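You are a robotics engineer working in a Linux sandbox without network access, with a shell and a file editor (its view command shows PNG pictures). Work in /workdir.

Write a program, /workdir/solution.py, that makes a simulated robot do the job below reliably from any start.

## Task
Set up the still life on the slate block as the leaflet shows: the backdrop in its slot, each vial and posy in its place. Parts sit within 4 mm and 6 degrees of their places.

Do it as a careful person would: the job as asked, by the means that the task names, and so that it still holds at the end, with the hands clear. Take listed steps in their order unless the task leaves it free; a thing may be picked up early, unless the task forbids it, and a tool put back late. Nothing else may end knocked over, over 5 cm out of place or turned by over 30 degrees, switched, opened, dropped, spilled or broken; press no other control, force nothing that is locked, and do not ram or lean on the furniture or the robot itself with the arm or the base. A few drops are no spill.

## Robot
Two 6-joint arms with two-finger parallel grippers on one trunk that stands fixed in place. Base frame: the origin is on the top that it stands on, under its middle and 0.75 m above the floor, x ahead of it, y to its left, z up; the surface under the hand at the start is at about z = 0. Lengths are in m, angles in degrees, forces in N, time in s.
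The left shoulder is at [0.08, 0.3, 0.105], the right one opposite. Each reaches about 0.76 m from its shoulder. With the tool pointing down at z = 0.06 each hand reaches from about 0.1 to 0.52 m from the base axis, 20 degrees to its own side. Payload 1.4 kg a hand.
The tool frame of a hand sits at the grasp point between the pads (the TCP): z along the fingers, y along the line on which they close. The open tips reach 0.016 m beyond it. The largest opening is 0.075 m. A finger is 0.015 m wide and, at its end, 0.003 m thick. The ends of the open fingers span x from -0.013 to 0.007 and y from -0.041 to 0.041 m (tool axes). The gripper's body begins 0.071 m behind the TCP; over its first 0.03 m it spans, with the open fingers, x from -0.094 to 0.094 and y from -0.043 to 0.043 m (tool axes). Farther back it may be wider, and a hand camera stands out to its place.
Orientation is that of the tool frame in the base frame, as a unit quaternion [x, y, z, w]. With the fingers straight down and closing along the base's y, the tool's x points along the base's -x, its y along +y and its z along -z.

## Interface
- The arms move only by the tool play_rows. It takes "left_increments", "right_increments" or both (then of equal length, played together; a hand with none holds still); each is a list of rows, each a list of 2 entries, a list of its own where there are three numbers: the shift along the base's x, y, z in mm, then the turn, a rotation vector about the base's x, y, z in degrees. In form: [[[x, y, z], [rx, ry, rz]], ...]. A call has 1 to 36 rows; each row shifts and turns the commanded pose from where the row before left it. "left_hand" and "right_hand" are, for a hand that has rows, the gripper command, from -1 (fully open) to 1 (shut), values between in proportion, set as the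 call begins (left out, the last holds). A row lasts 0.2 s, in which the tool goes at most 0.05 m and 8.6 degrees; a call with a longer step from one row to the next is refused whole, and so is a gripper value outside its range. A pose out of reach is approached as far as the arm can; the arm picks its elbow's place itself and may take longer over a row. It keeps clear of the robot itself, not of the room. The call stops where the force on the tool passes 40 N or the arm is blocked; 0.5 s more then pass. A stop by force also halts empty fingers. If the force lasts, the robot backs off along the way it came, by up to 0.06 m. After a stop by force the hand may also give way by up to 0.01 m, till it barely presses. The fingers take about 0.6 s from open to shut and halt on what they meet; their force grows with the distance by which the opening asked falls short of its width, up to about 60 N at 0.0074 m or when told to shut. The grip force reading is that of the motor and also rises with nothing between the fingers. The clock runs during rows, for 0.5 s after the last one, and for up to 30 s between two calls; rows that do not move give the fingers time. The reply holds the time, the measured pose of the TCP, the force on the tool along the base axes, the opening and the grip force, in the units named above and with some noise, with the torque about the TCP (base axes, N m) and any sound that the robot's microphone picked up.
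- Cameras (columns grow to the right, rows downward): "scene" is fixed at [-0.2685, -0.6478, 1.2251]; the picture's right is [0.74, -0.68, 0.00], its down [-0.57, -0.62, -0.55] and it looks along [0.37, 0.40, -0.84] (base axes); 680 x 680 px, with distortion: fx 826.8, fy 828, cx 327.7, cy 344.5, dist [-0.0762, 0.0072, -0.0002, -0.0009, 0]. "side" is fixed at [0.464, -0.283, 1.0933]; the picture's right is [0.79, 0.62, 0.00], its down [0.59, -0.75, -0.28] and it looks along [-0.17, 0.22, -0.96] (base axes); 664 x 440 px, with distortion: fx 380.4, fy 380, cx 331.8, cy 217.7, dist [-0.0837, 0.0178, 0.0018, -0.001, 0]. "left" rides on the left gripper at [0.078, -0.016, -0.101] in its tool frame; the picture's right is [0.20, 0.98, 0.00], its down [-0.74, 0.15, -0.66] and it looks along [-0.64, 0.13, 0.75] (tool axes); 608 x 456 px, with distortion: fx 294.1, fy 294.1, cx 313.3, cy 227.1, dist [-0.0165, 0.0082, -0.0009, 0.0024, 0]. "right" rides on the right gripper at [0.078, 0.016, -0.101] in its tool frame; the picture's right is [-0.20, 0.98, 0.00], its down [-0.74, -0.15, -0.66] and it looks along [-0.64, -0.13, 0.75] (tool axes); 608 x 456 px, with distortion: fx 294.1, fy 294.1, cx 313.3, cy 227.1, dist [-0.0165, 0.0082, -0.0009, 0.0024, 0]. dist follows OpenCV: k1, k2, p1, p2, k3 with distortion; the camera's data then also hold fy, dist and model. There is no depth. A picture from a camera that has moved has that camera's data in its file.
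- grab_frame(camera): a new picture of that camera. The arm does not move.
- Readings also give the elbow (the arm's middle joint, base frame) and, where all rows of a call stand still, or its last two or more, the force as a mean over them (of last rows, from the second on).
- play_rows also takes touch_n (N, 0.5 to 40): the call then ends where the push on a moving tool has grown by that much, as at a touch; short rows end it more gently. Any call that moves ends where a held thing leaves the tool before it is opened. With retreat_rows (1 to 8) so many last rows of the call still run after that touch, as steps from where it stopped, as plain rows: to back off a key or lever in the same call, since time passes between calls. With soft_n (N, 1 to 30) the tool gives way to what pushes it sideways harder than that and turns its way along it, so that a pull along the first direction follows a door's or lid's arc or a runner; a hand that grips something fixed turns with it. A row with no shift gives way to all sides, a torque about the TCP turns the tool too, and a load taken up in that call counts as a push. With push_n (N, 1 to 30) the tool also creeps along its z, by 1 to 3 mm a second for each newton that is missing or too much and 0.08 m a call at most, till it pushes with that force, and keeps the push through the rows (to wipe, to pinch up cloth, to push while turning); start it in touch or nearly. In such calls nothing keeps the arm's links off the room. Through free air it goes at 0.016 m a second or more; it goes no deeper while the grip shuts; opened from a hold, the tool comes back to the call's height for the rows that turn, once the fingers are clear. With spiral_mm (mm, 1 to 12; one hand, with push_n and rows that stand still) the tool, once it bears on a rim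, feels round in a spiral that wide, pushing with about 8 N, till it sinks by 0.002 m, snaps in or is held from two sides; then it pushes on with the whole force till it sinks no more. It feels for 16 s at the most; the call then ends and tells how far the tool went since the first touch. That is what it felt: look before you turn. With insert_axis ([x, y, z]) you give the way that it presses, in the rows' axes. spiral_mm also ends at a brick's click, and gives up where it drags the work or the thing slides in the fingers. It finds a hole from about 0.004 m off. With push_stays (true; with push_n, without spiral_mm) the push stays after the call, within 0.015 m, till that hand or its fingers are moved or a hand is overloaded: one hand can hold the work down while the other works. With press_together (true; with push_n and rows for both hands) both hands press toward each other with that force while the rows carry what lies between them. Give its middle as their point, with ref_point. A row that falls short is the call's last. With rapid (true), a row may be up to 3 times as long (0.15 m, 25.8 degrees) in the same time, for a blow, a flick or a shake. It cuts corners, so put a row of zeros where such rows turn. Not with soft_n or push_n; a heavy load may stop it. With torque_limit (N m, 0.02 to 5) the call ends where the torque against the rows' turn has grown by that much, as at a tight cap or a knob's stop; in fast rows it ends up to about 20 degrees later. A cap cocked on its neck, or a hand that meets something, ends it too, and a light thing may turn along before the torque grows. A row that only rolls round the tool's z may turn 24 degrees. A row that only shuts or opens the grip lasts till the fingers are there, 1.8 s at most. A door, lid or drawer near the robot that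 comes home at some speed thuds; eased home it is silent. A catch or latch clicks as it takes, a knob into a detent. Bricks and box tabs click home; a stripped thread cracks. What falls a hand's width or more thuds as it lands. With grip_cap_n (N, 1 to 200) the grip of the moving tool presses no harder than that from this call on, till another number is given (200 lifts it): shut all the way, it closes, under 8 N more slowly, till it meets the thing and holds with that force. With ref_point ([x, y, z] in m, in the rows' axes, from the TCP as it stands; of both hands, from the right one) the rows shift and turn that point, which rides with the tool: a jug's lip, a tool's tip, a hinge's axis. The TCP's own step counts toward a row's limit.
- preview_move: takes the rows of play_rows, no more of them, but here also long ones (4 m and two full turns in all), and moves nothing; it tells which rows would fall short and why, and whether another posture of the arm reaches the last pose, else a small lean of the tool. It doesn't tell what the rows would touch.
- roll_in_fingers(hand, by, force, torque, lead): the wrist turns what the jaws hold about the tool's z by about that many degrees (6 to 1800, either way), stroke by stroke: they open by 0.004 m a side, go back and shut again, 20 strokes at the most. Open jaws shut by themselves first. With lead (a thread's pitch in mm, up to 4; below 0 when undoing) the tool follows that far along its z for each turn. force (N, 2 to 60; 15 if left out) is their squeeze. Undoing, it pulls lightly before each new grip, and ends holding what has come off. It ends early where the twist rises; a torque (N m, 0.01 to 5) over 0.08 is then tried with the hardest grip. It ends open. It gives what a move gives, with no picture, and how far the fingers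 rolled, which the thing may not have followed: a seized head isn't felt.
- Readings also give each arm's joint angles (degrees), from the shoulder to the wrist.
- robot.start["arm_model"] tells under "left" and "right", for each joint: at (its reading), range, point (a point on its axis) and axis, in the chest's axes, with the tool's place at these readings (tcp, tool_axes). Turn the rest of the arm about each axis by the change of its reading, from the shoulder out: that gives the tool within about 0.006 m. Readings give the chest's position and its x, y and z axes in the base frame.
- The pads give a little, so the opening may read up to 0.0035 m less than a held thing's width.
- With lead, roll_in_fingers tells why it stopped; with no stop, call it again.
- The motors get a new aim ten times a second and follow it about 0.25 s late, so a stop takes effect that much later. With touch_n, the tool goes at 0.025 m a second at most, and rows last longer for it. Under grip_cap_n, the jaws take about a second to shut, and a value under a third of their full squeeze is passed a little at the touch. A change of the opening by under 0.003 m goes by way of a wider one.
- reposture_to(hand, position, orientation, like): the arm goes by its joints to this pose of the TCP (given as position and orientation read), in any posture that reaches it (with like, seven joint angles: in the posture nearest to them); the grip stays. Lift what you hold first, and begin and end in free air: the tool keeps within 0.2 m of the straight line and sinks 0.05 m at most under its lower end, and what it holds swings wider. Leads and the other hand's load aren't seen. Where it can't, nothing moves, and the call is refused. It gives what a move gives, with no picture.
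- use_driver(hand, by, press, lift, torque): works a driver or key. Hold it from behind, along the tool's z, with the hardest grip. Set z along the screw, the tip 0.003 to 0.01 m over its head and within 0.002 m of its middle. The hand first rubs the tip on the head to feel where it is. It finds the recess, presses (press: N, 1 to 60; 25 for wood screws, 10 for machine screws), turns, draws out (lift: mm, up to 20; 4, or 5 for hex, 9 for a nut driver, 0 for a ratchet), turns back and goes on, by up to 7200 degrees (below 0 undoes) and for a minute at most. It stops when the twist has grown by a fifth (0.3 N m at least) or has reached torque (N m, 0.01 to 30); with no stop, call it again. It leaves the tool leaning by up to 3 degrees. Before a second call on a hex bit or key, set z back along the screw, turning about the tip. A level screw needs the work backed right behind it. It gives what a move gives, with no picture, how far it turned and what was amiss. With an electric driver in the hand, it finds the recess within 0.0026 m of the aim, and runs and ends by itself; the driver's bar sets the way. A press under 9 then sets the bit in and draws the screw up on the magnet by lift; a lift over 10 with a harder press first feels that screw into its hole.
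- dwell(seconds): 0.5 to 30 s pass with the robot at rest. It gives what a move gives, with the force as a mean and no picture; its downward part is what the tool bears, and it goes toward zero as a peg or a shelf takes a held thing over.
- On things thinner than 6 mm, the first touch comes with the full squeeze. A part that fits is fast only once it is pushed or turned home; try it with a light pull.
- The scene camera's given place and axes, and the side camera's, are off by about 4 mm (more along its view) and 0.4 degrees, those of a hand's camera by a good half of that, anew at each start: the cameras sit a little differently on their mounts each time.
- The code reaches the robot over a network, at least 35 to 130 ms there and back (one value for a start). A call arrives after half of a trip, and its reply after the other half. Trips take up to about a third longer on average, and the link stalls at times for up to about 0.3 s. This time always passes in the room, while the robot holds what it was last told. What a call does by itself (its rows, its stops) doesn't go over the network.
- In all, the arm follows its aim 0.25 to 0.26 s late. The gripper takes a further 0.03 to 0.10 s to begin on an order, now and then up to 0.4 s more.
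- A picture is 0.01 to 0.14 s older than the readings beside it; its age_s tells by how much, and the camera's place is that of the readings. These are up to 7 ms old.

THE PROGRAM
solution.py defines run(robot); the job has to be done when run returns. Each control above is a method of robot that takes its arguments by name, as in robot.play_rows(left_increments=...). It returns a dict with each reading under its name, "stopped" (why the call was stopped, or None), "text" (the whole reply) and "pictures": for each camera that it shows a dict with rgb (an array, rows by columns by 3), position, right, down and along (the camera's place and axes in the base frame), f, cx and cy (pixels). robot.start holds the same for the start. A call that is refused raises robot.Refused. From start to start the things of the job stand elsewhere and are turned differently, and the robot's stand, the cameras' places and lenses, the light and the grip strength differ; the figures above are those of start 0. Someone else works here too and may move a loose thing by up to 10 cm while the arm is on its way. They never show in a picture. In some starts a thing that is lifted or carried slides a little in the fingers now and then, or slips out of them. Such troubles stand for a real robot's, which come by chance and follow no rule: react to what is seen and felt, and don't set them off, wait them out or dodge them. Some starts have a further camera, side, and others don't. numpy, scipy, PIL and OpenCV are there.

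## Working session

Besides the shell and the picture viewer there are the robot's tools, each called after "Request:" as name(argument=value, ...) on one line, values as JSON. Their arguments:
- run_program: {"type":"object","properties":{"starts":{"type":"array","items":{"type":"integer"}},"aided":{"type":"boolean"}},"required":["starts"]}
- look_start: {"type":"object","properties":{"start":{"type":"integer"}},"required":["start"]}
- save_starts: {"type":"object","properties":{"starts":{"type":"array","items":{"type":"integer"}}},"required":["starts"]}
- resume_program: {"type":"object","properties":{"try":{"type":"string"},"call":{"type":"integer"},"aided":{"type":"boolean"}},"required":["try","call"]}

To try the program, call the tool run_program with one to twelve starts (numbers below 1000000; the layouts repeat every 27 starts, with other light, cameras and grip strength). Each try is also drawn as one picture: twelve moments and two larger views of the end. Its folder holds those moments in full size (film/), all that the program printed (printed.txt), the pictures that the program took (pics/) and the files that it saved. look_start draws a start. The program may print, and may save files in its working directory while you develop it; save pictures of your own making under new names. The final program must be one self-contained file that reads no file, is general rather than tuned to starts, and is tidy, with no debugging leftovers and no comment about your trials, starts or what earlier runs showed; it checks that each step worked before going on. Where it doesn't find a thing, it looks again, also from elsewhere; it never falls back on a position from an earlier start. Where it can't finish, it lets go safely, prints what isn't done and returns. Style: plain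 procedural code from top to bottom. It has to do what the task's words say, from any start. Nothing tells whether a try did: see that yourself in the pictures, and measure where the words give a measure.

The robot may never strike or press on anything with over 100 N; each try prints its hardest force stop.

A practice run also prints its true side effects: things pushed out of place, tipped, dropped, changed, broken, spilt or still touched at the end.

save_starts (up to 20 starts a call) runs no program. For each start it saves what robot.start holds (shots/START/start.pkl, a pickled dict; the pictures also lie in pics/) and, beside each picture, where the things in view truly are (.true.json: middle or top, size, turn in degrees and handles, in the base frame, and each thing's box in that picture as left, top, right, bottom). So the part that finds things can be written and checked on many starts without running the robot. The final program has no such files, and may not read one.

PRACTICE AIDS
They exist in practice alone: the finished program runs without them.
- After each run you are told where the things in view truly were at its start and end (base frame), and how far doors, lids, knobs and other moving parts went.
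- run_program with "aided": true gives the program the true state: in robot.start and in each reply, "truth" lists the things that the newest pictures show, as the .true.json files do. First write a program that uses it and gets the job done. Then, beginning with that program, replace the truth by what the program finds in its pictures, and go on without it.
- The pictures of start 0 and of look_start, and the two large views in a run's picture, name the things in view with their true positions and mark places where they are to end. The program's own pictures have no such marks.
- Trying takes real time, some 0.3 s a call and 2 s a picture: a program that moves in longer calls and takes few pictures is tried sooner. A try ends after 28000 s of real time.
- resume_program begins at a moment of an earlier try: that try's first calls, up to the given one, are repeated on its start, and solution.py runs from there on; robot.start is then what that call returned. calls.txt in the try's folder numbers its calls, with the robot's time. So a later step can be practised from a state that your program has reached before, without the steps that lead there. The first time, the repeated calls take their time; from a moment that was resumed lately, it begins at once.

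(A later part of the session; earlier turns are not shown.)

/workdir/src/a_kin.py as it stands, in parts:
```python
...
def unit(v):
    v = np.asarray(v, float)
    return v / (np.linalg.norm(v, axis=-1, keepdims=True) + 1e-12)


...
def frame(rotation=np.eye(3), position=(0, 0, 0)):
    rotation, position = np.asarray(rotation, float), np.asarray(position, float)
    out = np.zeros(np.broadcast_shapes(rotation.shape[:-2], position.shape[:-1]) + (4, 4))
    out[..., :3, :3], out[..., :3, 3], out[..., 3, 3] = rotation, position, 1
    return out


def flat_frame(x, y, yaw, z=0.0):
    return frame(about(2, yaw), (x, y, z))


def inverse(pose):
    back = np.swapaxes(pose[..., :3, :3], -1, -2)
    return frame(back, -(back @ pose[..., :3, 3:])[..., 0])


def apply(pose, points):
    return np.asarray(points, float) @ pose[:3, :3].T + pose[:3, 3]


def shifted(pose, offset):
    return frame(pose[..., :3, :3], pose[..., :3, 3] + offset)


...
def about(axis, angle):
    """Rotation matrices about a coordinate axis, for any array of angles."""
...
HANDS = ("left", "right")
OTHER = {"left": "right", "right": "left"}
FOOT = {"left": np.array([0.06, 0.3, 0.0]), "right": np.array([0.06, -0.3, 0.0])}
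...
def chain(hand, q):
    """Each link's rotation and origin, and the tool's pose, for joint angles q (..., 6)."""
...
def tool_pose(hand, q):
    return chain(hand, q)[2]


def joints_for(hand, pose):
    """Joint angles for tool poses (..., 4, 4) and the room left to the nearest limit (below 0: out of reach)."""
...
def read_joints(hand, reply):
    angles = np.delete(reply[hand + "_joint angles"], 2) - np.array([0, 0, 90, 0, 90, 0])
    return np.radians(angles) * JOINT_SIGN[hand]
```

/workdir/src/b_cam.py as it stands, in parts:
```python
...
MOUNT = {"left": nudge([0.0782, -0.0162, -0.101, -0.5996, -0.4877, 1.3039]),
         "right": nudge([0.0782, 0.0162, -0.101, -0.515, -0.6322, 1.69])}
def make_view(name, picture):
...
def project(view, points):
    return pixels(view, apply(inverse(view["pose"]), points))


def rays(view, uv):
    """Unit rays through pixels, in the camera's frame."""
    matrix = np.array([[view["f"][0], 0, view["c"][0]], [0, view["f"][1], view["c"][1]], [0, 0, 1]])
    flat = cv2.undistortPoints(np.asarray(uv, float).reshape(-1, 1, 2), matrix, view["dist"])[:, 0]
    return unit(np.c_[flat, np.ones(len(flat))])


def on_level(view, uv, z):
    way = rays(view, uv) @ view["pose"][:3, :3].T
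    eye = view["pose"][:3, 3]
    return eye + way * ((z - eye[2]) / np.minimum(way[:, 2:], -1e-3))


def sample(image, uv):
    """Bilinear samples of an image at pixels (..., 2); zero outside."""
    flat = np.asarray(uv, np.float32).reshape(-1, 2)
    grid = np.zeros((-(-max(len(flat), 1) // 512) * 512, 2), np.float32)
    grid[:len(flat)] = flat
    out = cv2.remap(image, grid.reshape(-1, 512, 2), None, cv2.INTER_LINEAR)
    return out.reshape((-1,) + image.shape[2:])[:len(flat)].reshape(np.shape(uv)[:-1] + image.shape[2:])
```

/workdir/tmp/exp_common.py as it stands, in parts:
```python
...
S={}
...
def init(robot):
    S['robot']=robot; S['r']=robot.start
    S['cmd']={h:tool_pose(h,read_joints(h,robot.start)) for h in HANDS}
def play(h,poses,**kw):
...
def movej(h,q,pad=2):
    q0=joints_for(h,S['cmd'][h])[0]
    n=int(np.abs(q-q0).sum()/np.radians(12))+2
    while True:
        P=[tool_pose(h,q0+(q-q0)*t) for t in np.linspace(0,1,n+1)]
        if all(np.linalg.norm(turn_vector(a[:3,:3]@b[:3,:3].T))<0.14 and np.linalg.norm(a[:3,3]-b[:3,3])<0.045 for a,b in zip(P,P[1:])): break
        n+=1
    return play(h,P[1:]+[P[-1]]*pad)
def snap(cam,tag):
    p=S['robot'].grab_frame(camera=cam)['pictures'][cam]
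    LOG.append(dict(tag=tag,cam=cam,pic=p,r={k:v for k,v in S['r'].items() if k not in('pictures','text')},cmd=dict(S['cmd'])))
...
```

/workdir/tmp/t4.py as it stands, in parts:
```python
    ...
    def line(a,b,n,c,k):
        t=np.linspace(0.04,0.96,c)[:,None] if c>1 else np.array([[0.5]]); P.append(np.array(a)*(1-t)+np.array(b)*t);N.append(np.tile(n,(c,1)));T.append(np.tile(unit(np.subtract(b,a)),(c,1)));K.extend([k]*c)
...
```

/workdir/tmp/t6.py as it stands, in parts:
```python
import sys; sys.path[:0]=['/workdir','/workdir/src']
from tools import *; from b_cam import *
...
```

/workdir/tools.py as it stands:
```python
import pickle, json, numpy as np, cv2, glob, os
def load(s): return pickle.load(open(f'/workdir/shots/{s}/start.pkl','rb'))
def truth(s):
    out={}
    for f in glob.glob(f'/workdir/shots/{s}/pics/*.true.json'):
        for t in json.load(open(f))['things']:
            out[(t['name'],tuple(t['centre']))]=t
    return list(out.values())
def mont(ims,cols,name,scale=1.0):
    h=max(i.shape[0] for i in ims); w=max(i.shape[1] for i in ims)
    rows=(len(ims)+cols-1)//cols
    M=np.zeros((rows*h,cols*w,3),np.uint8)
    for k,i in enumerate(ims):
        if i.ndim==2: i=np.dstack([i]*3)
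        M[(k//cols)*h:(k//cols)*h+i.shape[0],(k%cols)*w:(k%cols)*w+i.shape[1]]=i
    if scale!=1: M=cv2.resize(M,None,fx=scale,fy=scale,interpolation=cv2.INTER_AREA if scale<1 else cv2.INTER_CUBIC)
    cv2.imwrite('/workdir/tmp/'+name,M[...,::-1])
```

View /workdir/tmp/a.png

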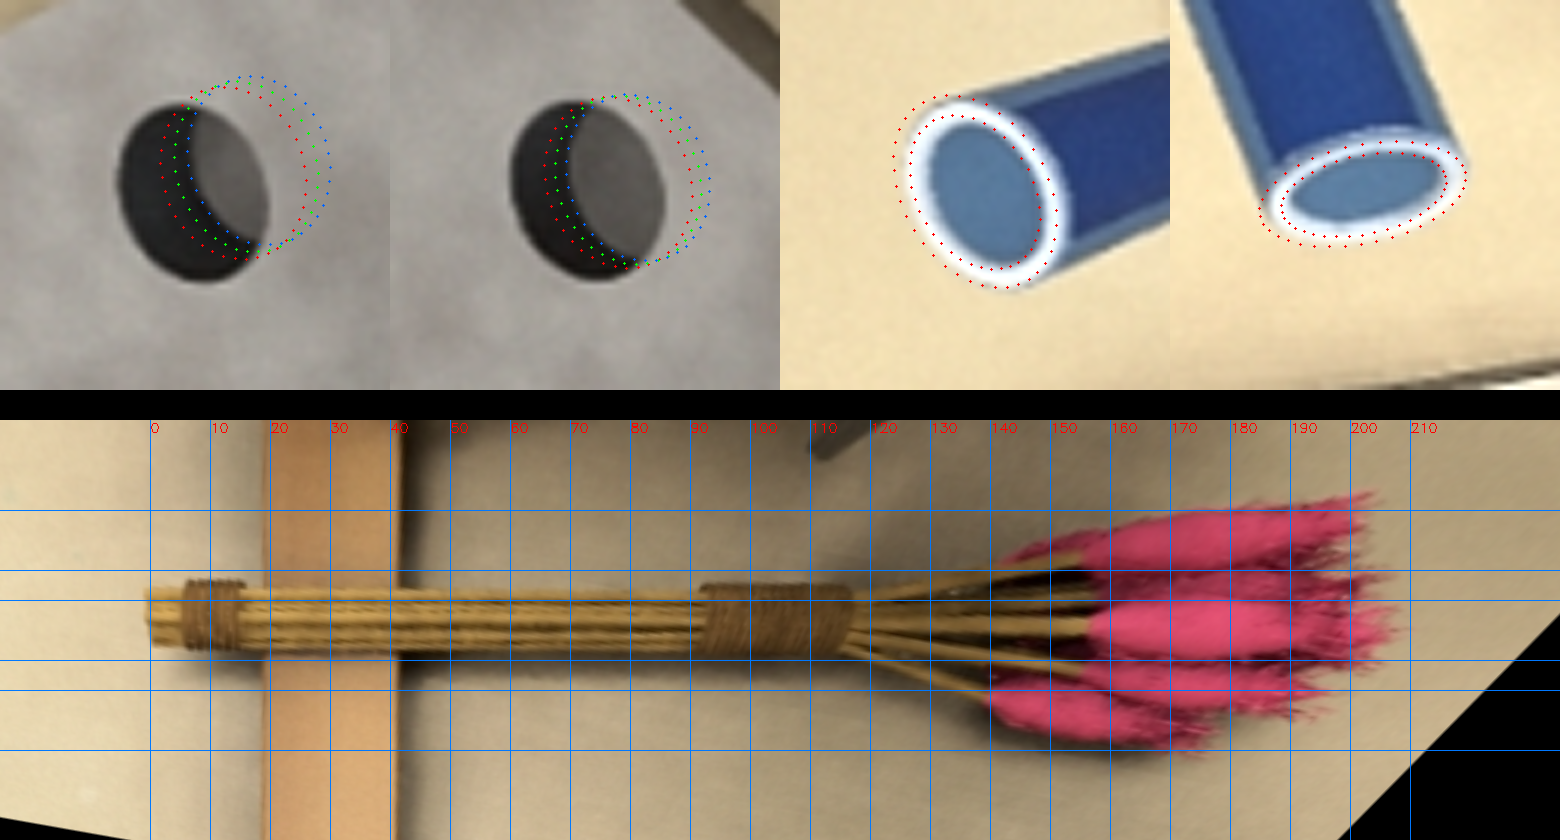

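```bash
cd /workdir
cat > tmp/t7.py <<'EOF'
import sys; sys.path[:0]=['/workdir','/workdir/src']
from tools import *; from b_cam import *
ims=[]
gy,gx=np.meshgrid(np.arange(0.8,-1.1,-0.005),np.arange(1.1,-0.4,-0.005))
for s in (0,1,2,3,5,6,8,11,15,16,17,18,19,21,25,26):
    d=load(s); v=make_view('side',d['pictures']['side']); G=np.stack([gx,gy,0*gx],-1)
    im=sample(v['rgb'],project(v,G)).copy()
    v=make_view('scene',d['pictures']['scene']); im2=sample(v['rgb'],project(v,G)); m=im.sum(2)==0; im[m]=im2[m]
    for k in range(0,380,40): cv2.line(im,(k,0),(k,300),(0,120,255),1)
    for k in range(20,300,40): cv2.line(im,(0,k),(380,k),(0,120,255),1)
    cv2.putText(im,str(s),(5,25),0,0.8,(255,0,0),2); ims.append(im)
mont(ims,4,'a.png')
# trunk: triangulate marked points from the montages
def tri(obs):
    A=np.zeros((3,3));b=np.zeros(3)
    for s,uv in obs:
        v=make_view('scene',load(s)['pictures']['scene']); r=rays(v,np.array(uv)%644*680/644)[0]@v['pose'][:3,:3].T; P=np.eye(3)-np.outer(r,r);A+=P;b+=P@v['pose'][:3,3]
    return np.linalg.solve(A,b).round(3)
print('knee',tri([(7,(761,1478)),(9,(580,378)),(10,(1192,265)),(16,(1232,1497)),(21,(152,893)),(3,(313,1005))]))
print('head',tri([(2,(1487,212)),(3,(305,895)),(6,(263,1493)),(10,(1175,185)),(16,(1212,1367))]))
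print('foot',tri([(7,(845,1735)),(9,(388,480)),(10,(1070,415)),(16,(1075,1712)),(21,(220,1100))]))
for s,pts in((8,[(1343,1464),(1567,1391)]),(23,[(810,757),(1028,667)])): pass
v=make_view('scene',load(23)['pictures']['scene']); Lf=inverse(flat_frame(.622,-.25,np.radians(-87)))
f=lambda p:(np.array(p)-[990,0])/3+[160,20]
print(apply(Lf,on_level(v,[f((1033,300)),f((1725,13))],0.265)),apply(Lf,on_level(v,[f((1254,846)),f((1845,527))],0.0)))
EOF
python3 tmp/t7.py
```

```text
knee [-0.161  0.     0.544]
head [-0.113  0.     0.669]
foot [-0.01  -0.002  0.111]
[[-0.20362068  0.05056211  0.265     ]
 [ 0.21358093  0.04182611  0.265     ]] [[-0.20398612 -0.09827071  0.        ]
 [ 0.21426472 -0.10510854  0.        ]]
```

View /workdir/tmp/a.png

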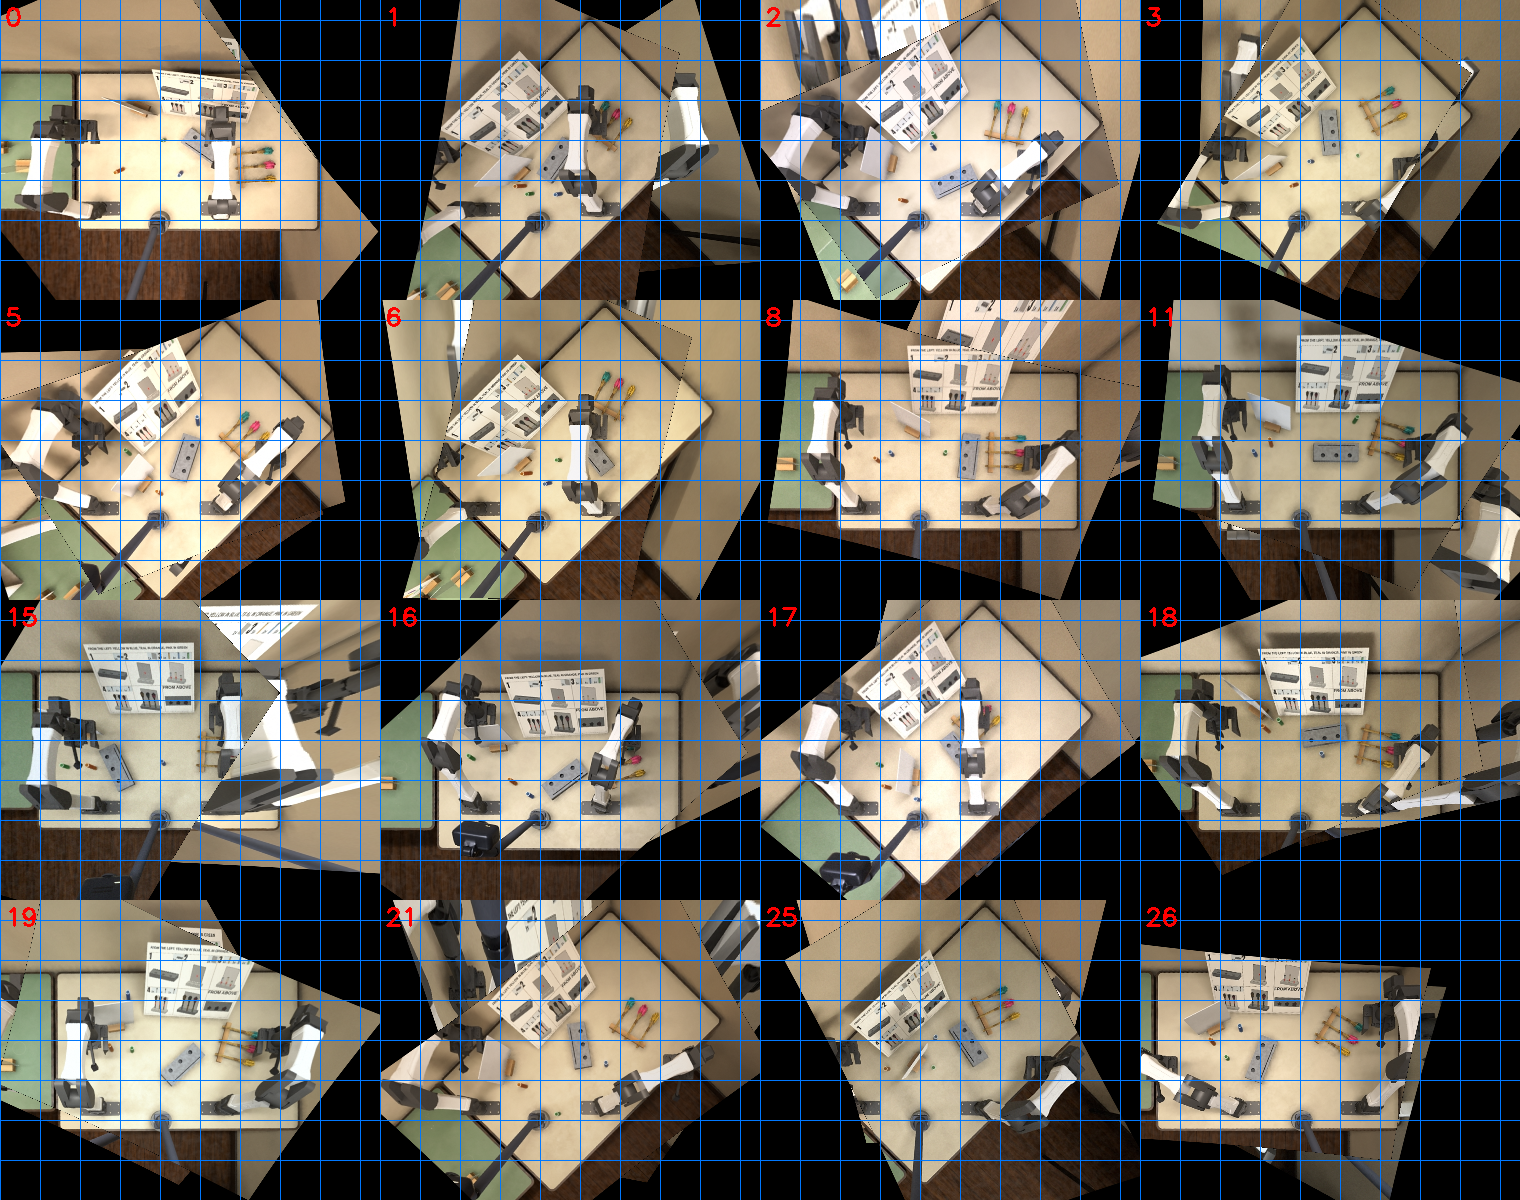

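```bash
cd /workdir
cat > src/c_room.py <<'EOF'
from a_kin import *
from b_cam import *
# ---------------------------------------------------------------- the parts and their places

BLOCK_HALF = np.array([0.11, 0.043])
BLOCK_TOP, BLOCK_FLOOR = 0.03, 0.01
HOLE_PITCH, HOLE_Y, HOLE_RADIUS = 0.065, -0.018, 0.01012
SLOT_Y, SLOT_HALF = 0.031, np.array([0.0908, 0.0018])
BOARD_HALF, BOARD_HEIGHT, BOARD_THICK = 0.09, 0.22, 0.003
VIAL_RADIUS, BORE_RADIUS = 0.01, 0.0073
VIAL_HEIGHT = {"blue": 0.072, "orange": 0.088, "green": 0.056}
STEM_RADIUS = 0.0055
TABLE_HALF = np.array([0.6, 0.4])

# The leaflet, seen with the backdrop behind: from the left, yellow in blue, teal in orange, pink in green.
COLUMN = {"blue": -1, "orange": 0, "green": 1, "yellow": -1, "teal": 0, "pink": 1}
VIALS, POSIES = ("blue", "orange", "green"), ("yellow", "teal", "pink")
VIAL_OF = dict(zip(POSIES, VIALS))


def kind_of(name):
    return "vial" if name in VIALS else "posy" if name in POSIES else name


def place_of(name, block):
    """Where a part's frame (at its foot, z along it) is to end."""
    if name == "board":
        return block @ frame(position=(0, SLOT_Y, BLOCK_FLOOR))
    return block @ frame(position=(COLUMN[name] * HOLE_PITCH, HOLE_Y, BLOCK_FLOOR + 0.003 * (name in POSIES)))


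def mouth_height(name):
    return BLOCK_FLOOR + VIAL_HEIGHT[VIAL_OF[name]] if name in POSIES else BLOCK_TOP


# ---------------------------------------------------------------- room for the arm

FINGER_BALLS = 0.001 * np.array([(x, y, z, r) for z, y, r, row in (
    (13, 1.5, 3.5, (0,)), (6, 2, 3.5, (1, -5)), (-2, 2.5, 4, (1, -5, -11)), (-11, 3.5, 5, (0, -10, -20)),
    (-21, 6.5, 7.5, (-2, -15, -28)), (-34, 10, 10.5, (-5, -22, -40)), (-50, 12, 13, (-7, -30, -55)),
    (-61, 12, 13, (-60, -81)), (-72, 11, 13, (-8, -44, -80))) for x in row])
PALM_BALLS = 0.001 * np.array(
    [(x, y, -78, 13) for x in (-8, -26, -44, -62, -80) for y in (-31, 31)]
    + [(x, y, -78, 13) for x in (-8, -80) for y in (-10, 10)]
    + [(-76, y, -100, 17) for y in (-9, 9)] + [(-12, y, -92, 12) for y in (-26, 0, 26)]
    + [(-44, 0, z, 31) for z in (-100, -122, -144, -166)]
    + [(x, 0, -118, 14) for x in (0, 20, 40, 60)])
ARM_BALLS = ((2, [(0, 0, 0, 0.055)] + [(x, 0, 0.06, 0.036) for x in (0.04, 0.08, 0.12, 0.16, 0.2)]),
             (3, [(0, 0, 0, 0.044), (0.03, 0, 0.01, 0.036), (0.072, 0, 0.055, 0.035), (0.072, 0, 0.08, 0.036)]))


def slab(pose, centre, half, rounding=0.0):
    """An obstacle: a box grown by a radius."""
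    pose = pose @ frame(position=centre)
    span = np.abs(pose[:3, :3]) @ half + rounding
    return pose[:3, :3], pose[:3, 3], np.asarray(half, float), rounding, span


def rod(a, b, radius):
    along = unit(np.subtract(b, a))
    side = unit(np.cross(along, [0.36, 0.8, 0.48]))
    pose = frame(np.array([side, np.cross(along, side), along]).T, np.add(a, b) / 2)
    return slab(pose, (0, 0, 0), (0, 0, np.linalg.norm(np.subtract(b, a)) / 2), radius)


def solids(name, pose):
    kind = kind_of(name)
    if kind == "vial":
        return [slab(pose, (0, 0, VIAL_HEIGHT[name] / 2), (0.004, 0.004, VIAL_HEIGHT[name] / 2 - 0.005), 0.006)]
    if kind == "posy":
        return [slab(pose, (0, 0, 0.075), (0, 0, 0.07), 0.008), slab(pose, (0, 0, 0.175), (0, 0, 0.02), 0.027)]
    if kind == "leaflet":
        return [slab(pose @ frame(about(0, -0.505), (0, -0.023, 0.1325)), (0, 0.02, 0), (0.21, 0.02, 0.151), 0.004),
                slab(pose, (0, 0.05, 0.07), (0.21, 0.047, 0.07), 0.004)]
    if kind == "table":
        return [slab(pose, (0, 0.91, 1), (2, 0.5, 1.5)), slab(pose, (1.25, 0, 1), (0.5, 2, 1.5)),
                slab(pose, (-1.18, 0, 0), (0.5, 0.5, 0.28))]
    centre, half = {"block": ((0, 0, 0.015), (0.11, 0.043, 0.015)), "board": ((0, 0, 0.11), (0.09, 0.002, 0.11)),
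                    "holder": ((0, 0, 0.013), (0.04, 0.03, 0.013)), "rest": ((0, 0, 0.007), (0.012, 0.1, 0.0075))}[kind]
    return [slab(pose, centre, half)]


def part_balls(name):
    """Balls that cover a carried part, in its own frame."""
    if name in VIALS:
        return np.array([(0, 0, z, 0.011) for z in np.linspace(0.009, VIAL_HEIGHT[name] - 0.009, 6)])
    if name in POSIES:
        return np.array([(0, 0, z, 0.007) for z in np.arange(0.005, 0.135, 0.012)]
                        + [(0, 0, z, 0.023) for z in (0.155, 0.173, 0.191)])
    return np.array([(x, 0, z, 0.004) for x in np.linspace(-0.087, 0.087, 11) for z in np.linspace(0.003, 0.217, 12)
                     if abs(x) > 0.08 or z < 0.01 or z > 0.21 or abs(abs(x) - 0.035) < 0.005])


def body_solids(hand, other_q):
    """The trunk, both arms' feet and the other arm."""
    rotations, points, tool = chain(OTHER[hand], other_q)
    return [rod((0, 0, 0), (0, 0, 0.06), 0.057), rod((-0.01, 0, 0.11), (-0.161, 0, 0.544), 0.03),
            rod((-0.161, 0, 0.56), (-0.113, 0, 0.669), 0.08),
            rod(FOOT[hand], FOOT[hand] + [0, 0, 0.1], 0.06), rod(points[0], points[1], 0.06),
            rod(points[1], points[2], 0.056), rod(points[2] + rotations[2] @ [0.03, 0, 0.06], points[3], 0.046),
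            rod(points[4], points[4] + rotations[3] @ [0, 0, 0.08], 0.04),
            rod(points[3], apply(tool, (-0.044, 0, -0.1)), 0.046),
            slab(tool, (-0.044, 0, -0.07), (0.046, 0.06, 0.03), 0.004),
            slab(tool, (-0.02, 0, -0.014), (0.024, 0.045, 0.028), 0.004),
            rod(apply(tool, (0, 0, -0.12)), apply(tool, (0.083, 0, -0.107)), 0.034)]


def arm_balls(hand, q, width, load):
    rotations, points, tool = chain(hand, q)
    finger = FINGER_BALLS + [0, width / 2, 0, 0]
    camera = np.r_[apply(MOUNT[hand], (0, 0, -0.007)), 0.018]
    balls = np.vstack([finger, finger * [1, -1, 1, 1], PALM_BALLS, camera, load])
    centres = [balls[:, :3] @ np.swapaxes(tool[:, :3, :3], 1, 2) + tool[:, None, :3, 3]]
    radii = [balls[:, 3]]
    for k, link in ARM_BALLS:
        link = np.array(link)
        centres.append(link[:, :3] @ np.swapaxes(rotations[k], 1, 2) + points[k][:, None])
        radii.append(link[:, 3])
    return np.concatenate(centres, 1), np.concatenate(radii), len(balls), points


def gap_to_rod(centres, a, b):
    along, offset = (b - a)[:, None], centres - a[:, None]
    share = np.clip((offset * along).sum(-1) / (along * along).sum(-1), 0, 1)
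    return np.linalg.norm(offset - share[..., None] * along, axis=-1)


def clearance(hand, q, obstacles, width, load=np.zeros((0, 4)), limit=0.04):
    """For each posture, the least gap between the arm with its load and the room, up to a limit."""
    centres, radii, in_hand, points = arm_balls(hand, np.atleast_2d(q), width, load)
    gaps = np.minimum(centres[..., 2] - radii + 0.008 * (radii < 0.0036), limit)
    some = np.r_[0:in_hand - len(load):3, in_hand - len(load) - 1:in_hand]
    own = (gap_to_rod(centres[:, some], points[1], points[2]) - radii[some] - 0.045).min(1)
    some = np.r_[in_hand - len(load) - 1:in_hand]
    own = np.minimum(own, (gap_to_rod(centres[:, some], centres[:, in_hand + 1], points[3]) - radii[some] - 0.035).min(1))
    flat, flat_gaps = centres.reshape(-1, 3), gaps.reshape(-1)
    x, y, z = np.ascontiguousarray(flat.T, np.float32)
    reach = np.tile(radii + limit, len(centres)).astype(np.float32)
    for rotation, centre, half, rounding, span in obstacles:
        (cx, cy, cz), (sx, sy, sz) = centre.tolist(), span.tolist()
        near = np.flatnonzero(np.maximum(np.maximum(abs(x - cx) - sx, abs(y - cy) - sy), abs(z - cz) - sz) < reach)
        if len(near):
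            beyond = np.maximum(np.abs((flat[near] - centre) @ rotation) - half, 0)
            gap = np.sqrt(np.einsum("ij,ij->i", beyond, beyond)) - rounding - reach[near] + limit
            flat_gaps[near] = np.minimum(flat_gaps[near], gap)
    return np.minimum(flat_gaps.reshape(gaps.shape).min(1), own)
EOF
cat >> tools.py <<'EOF'
import sys; sys.path.insert(0,'/workdir/src')
NAMES={'slate block':'block','backdrop board':'board','short glass vial':'green','medium glass vial':'blue','tall glass vial':'orange','pink dried posy':'pink','teal dried posy':'teal','yellow dried posy':'yellow','stem rest':'rest','still life leaflet':'leaflet','slotted block':'holder'}
def true_world(T):
    from a_kin import flat_frame,frame,about
    if isinstance(T,int): T=truth(T)
    W={}; bd=[t for t in T if t['name']=='clear pane']
    for t in T:
        n=NAMES.get(t['name']); c=t['centre']
        if n is None or (n=='holder' and (c[1]>0.6 or c[0]<0.05)): continue
        P=flat_frame(c[0],c[1],np.radians(t['yaw']))
        if n=='board': P[2,3]=0.006
        if 'posy' in t['name']: P=P@frame(about(1,np.pi/2),(-0.105,0,0.02))
        W[n]=P
    return W
LAY=[s for s in range(27) if s!=22]
EOF
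cat > tmp/t8.py <<'EOF'
import sys; sys.path[:0]=['/workdir','/workdir/src']
from tools import *; from c_room import *
import itertools,time
DOWN=np.diag([-1.,1,-1])
psi=np.radians(np.arange(0,360,5))
def G(h,th): return frame(about(2,psi)@about(1,-np.radians(th))@DOWN,(0,0,h))
home=np.radians([0,-60,60,40,0,0])
def best(hand,Ts,obs,w):
    q,room=joints_for(hand,Ts); ok=room.min(0)>np.radians(4)
    if not ok.any(): return -99
    c=clearance(hand,q[:,ok].reshape(-1,6),obs+body_solids(hand,home),w).reshape(len(Ts),-1).min(0); return int(c.max()*1000)
for s in LAY:
    W=true_world(s); B=W['block']; base=sum([solids(n,W[n]) for n in('block','leaflet','rest','holder') if n in W],[])+solids('board',place_of('board',B))
    front=-B[:3,1]; line=f"{s:2d} "+' '.join('%4d/%.2f'%(np.degrees(np.arccos(unit(FOOT[h]-B[:3,3])@front)),np.linalg.norm(FOOT[h]-B[:3,3])) for h in HANDS)
    allv=sum([solids(n,place_of(n,B)) for n in VIALS],[])
    def seq(names,fn): 
        c={}
        def f(n,prev):
            k=(n,frozenset(prev))
            if k not in c: c[k]=fn(n,sum([solids(p,place_of(p,B)) for p in prev],[]))
            return c[k]
        return max(min(f(n,o[:i]) for i,n in enumerate(o)) for o in itertools.permutations(names))
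    def path(T,up): return np.stack([T,shifted(T,[0,0,up]),T@frame(position=(0,0,-.035))])
    for hand in HANDS:
        line+=f' |{hand[0]} vial'
        for th in(-45,-25,0,25,45,65):
            line+='%4d'%seq(VIALS,lambda n,o:best(hand,path(place_of(n,B)@G(VIAL_HEIGHT[n]-.012,th),.035),base+o,.03))
        line+=' posy'
        for h,th in((.06,75),(.1,85),(.1,-45),(.1,-65),(.1,-85)):
            line+='%4d'%seq(POSIES,lambda n,o:best(hand,path(shifted(place_of(n,B),[0,0,mouth_height(n)-.013-.035])@G(h,th),.05),base+allv+o,.022))
    print(line.replace('-99','  .'))
EOF
time python3 tmp/t8.py
```

```text
 0  155/0.60  130/0.32 |l vial   .   .   .   .   . -16 posy -12 -12   .   .   . |r vial   7   8   7   3   3   5 posy   0  -8  18   0   .
 1   66/0.46  165/0.32 |l vial   6   2   .  -3  11   5 posy  19  20  19 -11   . |r vial  10   6   7   3   3  -7 posy -12 -12 -11 -12   .
 2   80/0.49  162/0.19 |l vial  -2   .   .   . -14   5 posy   0  -3   .  -7   . |r vial   7   8   7   3  -7 -12 posy -12   . -12   .   .
 3  145/0.59   73/0.41 |l vial   .   .   .   .   . -12 posy -12 -11   .   .   . |r vial  11   6  -6   3  11   5 posy  19  19  20  20   .
 4  157/0.47  106/0.34 |l vial -26  -4   . -11   3 -10 posy -12 -12  -4 -19   . |r vial  11   8   3   3   8   5 posy   8  19  20  16   .
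 5  132/0.50   37/0.30 |l vial -10   .   .   .   3 -12 posy  -3  13   . -11   . |r vial  11   0 -12  -8  11   5 posy  19  18  20  20   .
 6  166/0.63  122/0.28 |l vial   .   .   .   .   . -22 posy -16 -16   .   .   . |r vial  10   8   7   3   3   5 posy   1   0  22   5   .
 7   66/0.71  117/0.20 |l vial   .   .   .   .   .   . posy   .   .   .   .   . |r vial  11   0   7   3   3   . posy   .   .   .   .   .
 8   32/0.60  110/0.26 |l vial   .   .   .   .  -4   5 posy  16   5   .   .   . |r vial  11  -2   7   3   4   5 posy  16   .  22  18   .
 9    1/0.61   78/0.25 |l vial   .   .   .   . -22 -16 posy -14 -11   .   .   . |r vial  11   6   7  -6  11   5 posy   .   .   .   .   .
10   41/0.54   38/0.37 |l vial -35   .   .   .  11   5 posy  19  20   . -31   . |r vial  11   8 -12 -12  11   5 posy  19  20  20  20   .
11   60/0.54   25/0.30 |l vial   .   .   .   . -12   2 posy   1   5   .   .   . |r vial  11   8 -11 -12  11   5 posy  19  20  22  20   .
12   10/0.64   56/0.35 |l vial   .   .   .   .   .   5 posy  12  20   .   .   . |r vial  11   8   3  -8  11   5 posy  19  20  17  19   .
13   99/0.49  148/0.22 |l vial   1   .   .   .  -9   5 posy   8   0   .  -2   . |r vial   9   8   7   3   3 -12 posy -12 -12 -11 -12   .
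14    1/0.54   96/0.21 |l vial  -3 -12   .   .   4   5 posy  15   6 -31  -9   . |r vial  11   0   4  -2   4   . posy   .   .   .   .   .
15   40/0.21  133/0.55 |l vial  11   0 -10 -12  11   . posy   .   .   .   .   . |r vial   .   .   .   . -23 -12 posy -12 -12   .   .   .
16   71/0.44  164/0.23 |l vial  11   4   .   0  11   5 posy  19  20  20  20   . |r vial   1   8   7   3  -5 -12 posy -12 -12 -12 -11   .
17   10/0.58   70/0.28 |l vial -35   .   .   . -16   5 posy  -1  -6   .   .   . |r vial  11   8   7  -1  11   5 posy  19   .  20  19   .
18   57/0.56   17/0.41 |l vial   .   .   .   .   8   5 posy  19  20   .   .   . |r vial  11   8 -11 -12  11   5 posy  19  20  22  20   .
19   74/0.46  178/0.29 |l vial  11   6   .   2  11   5 posy  19  19  20  20   . |r vial  -4   7   7   3  -3 -12 posy -12 -12 -12 -12   .
20  156/0.53   70/0.32 |l vial -12   .   .   . -16 -12 posy -12 -12   . -20   . |r vial  11   6   3   3  11   5 posy  19  16  20  20   .
21  157/0.59   80/0.32 |l vial   .   .   .   . -28 -12 posy -12 -12   .   .   . |r vial  11   8   3   3  11   5 posy  18  17  19  18   .
23  154/0.41   45/0.32 |l vial  -3   6   3   3   3   0 posy  -2 -12   3  -3   . |r vial  11  -2  -5  -6  11   5 posy  19  20  20  20   .
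24  138/0.58  137/0.23 |l vial   .   .   .   .   . -26 posy -16 -16   .   .   . |r vial   9   8   7   3   3  -7 posy -12   .  -3 -12   .
25  176/0.62  112/0.33 |l vial   .   .   .   .   . -12 posy -12 -12   .   .   . |r vial  11   8   3   3   5   5 posy   5  19  21  12   .
26   88/0.26  176/0.55 |l vial  11   8   3   0  11   5 posy  -1   .  19  17   . |r vial -31   .   .   . -26 -12 posy -12 -12   .   .   .
real	0m18.955s
user	0m18.392s
sys	0m0.632s
```

```bash
cd /workdir; python3 - <<'EOF'
s=open('tmp/t8.py').read()
i=s.index('    for hand in HANDS:\n        line')
s=s[:i]+'''    def ppath(n,h,th,tilt):
        M=place_of(n,B).copy(); M[2,3]=mouth_height(n)
        def at(d,t): return M@frame(about(2,psi)@about(1,-np.radians(t)))@frame(about(1,-np.radians(th))@DOWN,(0,0,h-d))
        return np.stack([at(-.008,tilt),at(.01,tilt),at(.035,np.clip(tilt,-3,3)),at(.035,np.clip(tilt,-3,3))@frame(position=(0,0,-.0))])
    for hand in HANDS:
        line+=f' |{hand[0]} '
        for h,th in CL:
            line+='%4d'%seq(POSIES,lambda n,o:max(best(hand,ppath(n,h,th,t),base+allv+o,.02) for t in(0,-10,10)))
    print(line.replace('-99','  .'))
'''
s=s.replace('for s in LAY:','''CL=((.06,72),(.04,68),(.104,-15),(.104,-25),(.104,-33),(.104,-41),(.08,-50),(.06,-55),(.06,-70)); print(CL)
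for h,th in CL:
    g=frame(about(1,-np.radians(th))@DOWN,(0,0,h)); pb=part_balls('pink')[-3:]; f=FINGER_BALLS+[0,.0055,0,0]; b=np.vstack([f,PALM_BALLS,np.r_[apply(MOUNT['right'],(0,0,-.007)),.018]])
    c=apply(g,b[:,:3]); print(h,th,round((np.linalg.norm(c[:,None]-pb[:,:3],axis=2)-b[:,3:]-.02).min()*1000),end='; ')
print()
for s in (0,2,7,9,13,14,15,16,19,24,26):''').replace('np.radians(4)','np.radians(2)')
open('tmp/t9.py','w').write(s)
EOF
python3 tmp/t9.py
```

```text
((0.06, 72), (0.04, 68), (0.104, -15), (0.104, -25), (0.104, -33), (0.104, -41), (0.08, -50), (0.06, -55), (0.06, -70))
0.06 72 4; 0.04 68 3; 0.104 -15 -6; 0.104 -25 1; 0.104 -33 7; 0.104 -41 11; 0.08 -50 1; 0.06 -55 5; 0.06 -70 36; 
 0  155/0.60  130/0.32 |l  -12 -12   .   .   .   .   .   .   . |r    8   0  18  23  25  26   7   2  -7
 2   80/0.49  162/0.19 |l   10   1   .   . -48   8   7  10   7 |r  -12 -12   . -21 -12 -12 -11  -6 -11
 7   66/0.71  117/0.20 |l    .   .   .   .   .   .   .   .   . |r    0   0   .   .   3   3  16  13  10
 9    1/0.61   78/0.25 |l  -10 -11   .   .   .   .   . -73   . |r   18   1   .  20  21  20  24  14  12
13   99/0.49  148/0.22 |l   15   1   .   .  17  14  15  13  11 |r   -6  -6 -12 -11  -4   0   3  -2  -8
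14    1/0.54   96/0.21 |l   18   1   .   .   5   1  -4 -13 -18 |r    0   0   .   .   .  -3  -5  13  12
15   40/0.21  133/0.55 |l   15   0   .   .  10  14  17  14  11 |r  -12 -12   .   .   .   .   .   .   .
16   71/0.44  164/0.23 |l   18   1   .  23  23  22  24  14  11 |r  -12 -12 -12 -12 -12 -12   0  -6 -13
19   74/0.46  178/0.29 |l   18   1   . -18  23  22  24  14  11 |r  -12 -12 -11 -14 -12 -12 -11 -12 -12
24  138/0.58  137/0.23 |l  -16 -20   .   .   .   .   .   .   . |r    2  -4   .  -4   4   4   7   7  -3
26   88/0.26  176/0.55 |l   18   1  14  26  25  24  29  13  12 |r  -12 -12   .   .   .   . -19 -27 -30
```

```bash
cd /workdir
cat src/a_kin.py tmp/exp_common.py > solution.py; cat >> solution.py <<'EOF'
def run(robot):
    init(robot); rng=np.random.default_rng(0); h='right'; np.set_printoptions(precision=1,suppress=True,linewidth=170)
    q0=np.radians([0,5,5,60,20,20]); movej(h,q0)
    def rep(tag,qt):
        r=S['r']; e=np.degrees(read_joints(h,r)-qt); print(tag,e,(np.array(r[h+'_position'])-tool_pose(h,qt)[:3,3])*1000,np.array(r[h+'_contact_force'])); return np.radians(e)
    for sg in (1,-1,1,-1):
        qt=q0+sg*np.radians(1.5); qa=joints_for(h,S['cmd'][h])[0]
        play(h,[tool_pose(h,qa+(qt-qa)*t) for t in (.2,.4,.6,.75,.85,.93,.98,1)]); rep('ramp%d'%sg,qt)
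        play(h,[S['cmd'][h]]*3); rep(' hold',qt)
    for name,rep_,n,A in (('fast',1,10,2.0),('fast3',1,12,3.0),('slow',2,8,1.4)):
        for k in range(5):
            qt=q0+np.radians(rng.uniform(-1.5,1.5,6))
            play(h,[tool_pose(h,qt+np.radians(A)*np.array([1,1,-1,1,1,1])*(1-i/n)*(-1)**i) for i in range(n+1) for _ in range(rep_)]); rep(name,qt)
    for k in range(4):
        qt=q0+np.radians(rng.uniform(-1.5,1.5,6)); qc=qt.copy()
        for it in range(5):
            play(h,[tool_pose(h,qc)]*2); qc=qc-0.8*rep('int%d'%it,qt)
EOF
```

```text
(no output)
```

Request:
run_program(starts=[23], aided=true)

```text
start 23: the program crashed; ended at 28 s after 14 calls; force stops 0; side effects: none; picture: runs/006_start23/film.png
truly, at the start (base frame, m): slate block middle [0.267, -0.055, 0.015], turned 5.0 degrees; backdrop board middle [0.493, 0.079, 0.116], turned -64.0 degrees; short glass vial middle [0.365, 0.127, 0.028], turned 52.0 degrees; pink dried posy middle [0.327, -0.432, 0.02], turned -69.0 degrees; medium glass vial middle [0.341, -0.152, 0.036], turned -113.0 degrees; yellow dried posy middle [0.261, -0.457, 0.02], turned -69.0 degrees; tall glass vial middle [0.285, 0.186, 0.044], turned -84.0 degrees; teal dried posy middle [0.392, -0.407, 0.02], turned -69.0 degrees; stem rest middle [0.3, -0.362, 0.007], turned -69.0 degrees; slotted block middle [0.494, 0.08, 0.013], turned -64.0 degrees; clear pane middle [0.276, 0.663, 0.095], turned -90.0 degrees; slotted block middle [0.277, 0.663, 0.013], turned -90.0 degrees; still life leaflet middle [0.622, -0.25, 0.133], turned -87.0 degrees
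truly, at the end (base frame, m): slate block middle [0.267, -0.055, 0.015], turned 5.0 degrees; backdrop board middle [0.493, 0.079, 0.116], turned -64.0 degrees; short glass vial middle [0.365, 0.127, 0.028], turned 52.0 degrees; pink dried posy middle [0.327, -0.432, 0.02], turned -69.0 degrees; medium glass vial middle [0.341, -0.152, 0.036], turned -113.0 degrees; yellow dried posy middle [0.261, -0.457, 0.02], turned -69.0 degrees; tall glass vial middle [0.285, 0.186, 0.044], turned -84.0 degrees; teal dried posy middle [0.392, -0.407, 0.02], turned -69.0 degrees; stem rest middle [0.3, -0.362, 0.007], turned -69.0 degrees; still life leaflet middle [0.622, -0.25, 0.133], turned -87.0 degrees; slotted block middle [0.494, 0.08, 0.013], turned -64.0 degrees; clear pane middle [0.276, 0.663, 0.095], turned -90.0 degrees; slotted block middle [0.277, 0.663, 0.013], turned -90.0 degrees
ramp1 [-0.4 -0.3 -0.9 -0.5 -0.8 -0.7] [ 5.9 -4.8  4.6] [ 1.9 -0.4  1.7]
 hold [-0.4 -0.3 -0.8 -0.5 -0.8 -0.7] [ 5.8 -4.7  4.5] [ 1.1 -0.4  1.3]
ramp-1 [0.4 1.1 0.9 0.7 0.4 0.5] [ -5.1   4.  -10.8] [ 0.6 -0.4 -1.7]
 hold [0.4 1.  0.9 0.6 0.3 0.5] [ -4.7   3.8 -10.3] [-0.1  0.7 -1.2]
ramp1 [-0.3 -0.9 -0.7 -0.7 -0.9 -0.5] [ 5.5 -4.2  7.3] [-0.2  0.2  0.8]
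 hold [-0.3 -0.9 -0.7 -0.6 -0.8 -0.5] [ 5.4 -3.9  7.3] [-0.7 -0.7  1.2]
ramp-1 [0.4 1.  0.5 1.  0.4 0.4] [-5.1  3.6 -8.8] [-0.6  1.  -1.2]
 hold [0.4 0.9 0.5 0.9 0.3 0.4] [-4.7  3.3 -8.3] [ 0.5 -0.4 -0.3]
fast [-0.   0.2 -0.1  0.4 -0.4 -0.2] [-0.6 -1.5 -1.2] [-0.6 -0.1 -0.2]
fast [ 0.1 -0.3  0.1 -0.2 -0.   0.2] [0.2 0.5 1.4] [ 0.  -0.5  0.6]
fast [-0.1  0.4  0.1  0.2 -0.2  0.1] [-0.5 -1.2 -3.2] [0.2 1.  0.5]
fast [ 0.1 -0.3  0.4  0.1 -0.1  0.1] [-2.   0.2 -1.1] [0.4 0.6 0.2]
Traceback (most recent call last):
  File "solution.py", line 175, in run
    play(h,[tool_pose(h,qt+np.radians(A)*np.array([1,1,-1,1,1,1])*(1-i/n)*(-1)**i) for i in range(n+1) for _ in range(rep_)]); rep(name,qt)
    ~~~~^^^^^^^^^^^^^^^^^^^^^^^^^^^^^^^^^^^^^^^^^^^^^^^^^^^^^^^^^^^^^^^^^^^^^^^^^^^^^^^^^^^^^^^^^^^^^^^^^^^^^^^^^^^^^^^^^^^^^
  File "solution.py", line 140, in play
    S['r']=S['robot'].play_rows(**{h+'_increments':rows[i:i+36]},**kw)
           ~~~~~~~~~~~~~~~~~~~~^^^^^^^^^^^^^^^^^^^^^^^^^^^^^^^^^^^^^^^
Refused: row 1 steps farther than a row can; nothing moved
```

```bash
cd /workdir; head -8 $(ls -d runs/* | tail -1)/printed.txt
```

```text
ramp1 [-0.4 -0.3 -0.9 -0.5 -0.8 -0.7] [ 5.9 -4.8  4.6] [ 1.9 -0.4  1.7]
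 hold [-0.4 -0.3 -0.8 -0.5 -0.8 -0.7] [ 5.8 -4.7  4.5] [ 1.1 -0.4  1.3]
ramp-1 [0.4 1.1 0.9 0.7 0.4 0.5] [ -5.1   4.  -10.8] [ 0.6 -0.4 -1.7]
 hold [0.4 1.  0.9 0.6 0.3 0.5] [ -4.7   3.8 -10.3] [-0.1  0.7 -1.2]
ramp1 [-0.3 -0.9 -0.7 -0.7 -0.9 -0.5] [ 5.5 -4.2  7.3] [-0.2  0.2  0.8]
 hold [-0.3 -0.9 -0.7 -0.6 -0.8 -0.5] [ 5.4 -3.9  7.3] [-0.7 -0.7  1.2]
ramp-1 [0.4 1.  0.5 1.  0.4 0.4] [-5.1  3.6 -8.8] [-0.6  1.  -1.2]
 hold [0.4 0.9 0.5 0.9 0.3 0.4] [-4.7  3.3 -8.3] [ 0.5 -0.4 -0.3]
```

```bash
cd /workdir; cat src/a_kin.py tmp/exp_common.py > solution.py; cat >> solution.py <<'EOF'
def run(robot):
    init(robot); rng=np.random.default_rng(0); h='right'; np.set_printoptions(precision=1,suppress=True,linewidth=170)
    q0=np.radians([0,5,5,60,20,20]); movej(h,q0); out=[]
    D=np.radians([.4,1,.8,.7,.6,.5])
    def go(tag,qs,qt):
        r=play(h,[tool_pose(h,q) for q in qs]); out.append((tag,np.array(qs),qt,read_joints(h,r),np.array(r[h+'_position']))); return read_joints(h,r)-qt
    for name,rep_,n,A in (('fast',1,20,2.2),('slow',2,12,1.8)):
        for k in range(5):
            qt=q0+np.radians(rng.uniform(-1,1,6))
            go(name,[qt]+[qt+D*np.array([1,1,-1,1,1,1])*(A-(A-.6)*i/n)*(-1)**i for i in range(n) for _ in range(rep_)]+[qt],qt)
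    for k in range(4):
        qt=q0+np.radians(rng.uniform(-1,1,6)); qc=qt.copy()
        for it in range(7): qc=qc-0.8*go('int%d'%it,[qc]*2,qt)
    for k in range(4):
        qt=q0+np.radians(rng.uniform(-1,1,6)); e=read_joints(h,S['r'])-qt
        for it in range(6): e=go('pulse%d'%it,[qt-D*np.sign(e)*(abs(e)>np.radians(.07))]*2+[qt],qt)
    go('x',[q0]*2,q0)
    for sg in (1,-1):
        for k in range(22):
            qt=q0+np.radians(0.15)*np.array([1,1,-1,1,1,1])*(k+1 if sg>0 else 21-k); go('creep',[qt],qt)
    pickle.dump(out,open('log.pkl','wb'))
EOF
cat > tmp/t10.py <<'EOF'
import sys; sys.path[:0]=['/workdir','/workdir/src']
from tools import *; from a_kin import *
np.set_printoptions(precision=1,suppress=True,linewidth=170)
O=pickle.load(open(sorted(glob.glob('runs/*/log.pkl'))[-1],'rb'))
for tag in dict.fromkeys(o[0] for o in O):
    X=[o for o in O if o[0]==tag]
    if tag=='creep':
        for j in range(6): print(j,' '.join('%d'%round(10*np.degrees(o[3][j]-X[0][2][j])) for o in X))
    else: print(tag,np.array([np.linalg.norm(o[4]-tool_pose('right',o[2])[:3,3])*1000 for o in X]),(100*np.degrees(np.sqrt(np.mean([(o[3]-o[2])**2 for o in X],0)))).round(),(100*np.degrees(np.mean([(o[3]-o[2]) for o in X],0))).round())
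EOF
```

```text
(no output)
```

Request:
run_program(starts=[23], aided=true)

```text
start 23: the program ran to its end; ended at 148 s after 108 calls; force stops 0; side effects: none; picture: runs/007_start23/film.png
truly, at the start (base frame, m): slate block middle [0.267, -0.055, 0.015], turned 5.0 degrees; backdrop board middle [0.493, 0.079, 0.116], turned -64.0 degrees; short glass vial middle [0.365, 0.127, 0.028], turned 52.0 degrees; pink dried posy middle [0.327, -0.432, 0.02], turned -69.0 degrees; medium glass vial middle [0.341, -0.152, 0.036], turned -113.0 degrees; yellow dried posy middle [0.261, -0.457, 0.02], turned -69.0 degrees; tall glass vial middle [0.285, 0.186, 0.044], turned -84.0 degrees; teal dried posy middle [0.392, -0.407, 0.02], turned -69.0 degrees; stem rest middle [0.3, -0.362, 0.007], turned -69.0 degrees; slotted block middle [0.494, 0.08, 0.013], turned -64.0 degrees; clear pane middle [0.276, 0.663, 0.095], turned -90.0 degrees; slotted block middle [0.277, 0.663, 0.013], turned -90.0 degrees; still life leaflet middle [0.622, -0.25, 0.133], turned -87.0 degrees
truly, at the end (base frame, m): slate block middle [0.267, -0.055, 0.015], turned 5.0 degrees; backdrop board middle [0.493, 0.079, 0.116], turned -64.0 degrees; short glass vial middle [0.365, 0.127, 0.028], turned 52.0 degrees; pink dried posy middle [0.327, -0.432, 0.02], turned -69.0 degrees; medium glass vial middle [0.341, -0.152, 0.036], turned -113.0 degrees; yellow dried posy middle [0.261, -0.457, 0.02], turned -69.0 degrees; tall glass vial middle [0.285, 0.186, 0.044], turned -84.0 degrees; teal dried posy middle [0.392, -0.407, 0.02], turned -69.0 degrees; stem rest middle [0.3, -0.362, 0.007], turned -69.0 degrees; still life leaflet middle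 [0.622, -0.25, 0.133], turned -87.0 degrees; slotted block middle [0.494, 0.08, 0.013], turned -64.0 degrees; clear pane middle [0.276, 0.663, 0.095], turned -90.0 degrees; slotted block middle [0.277, 0.663, 0.013], turned -90.0 degrees
```

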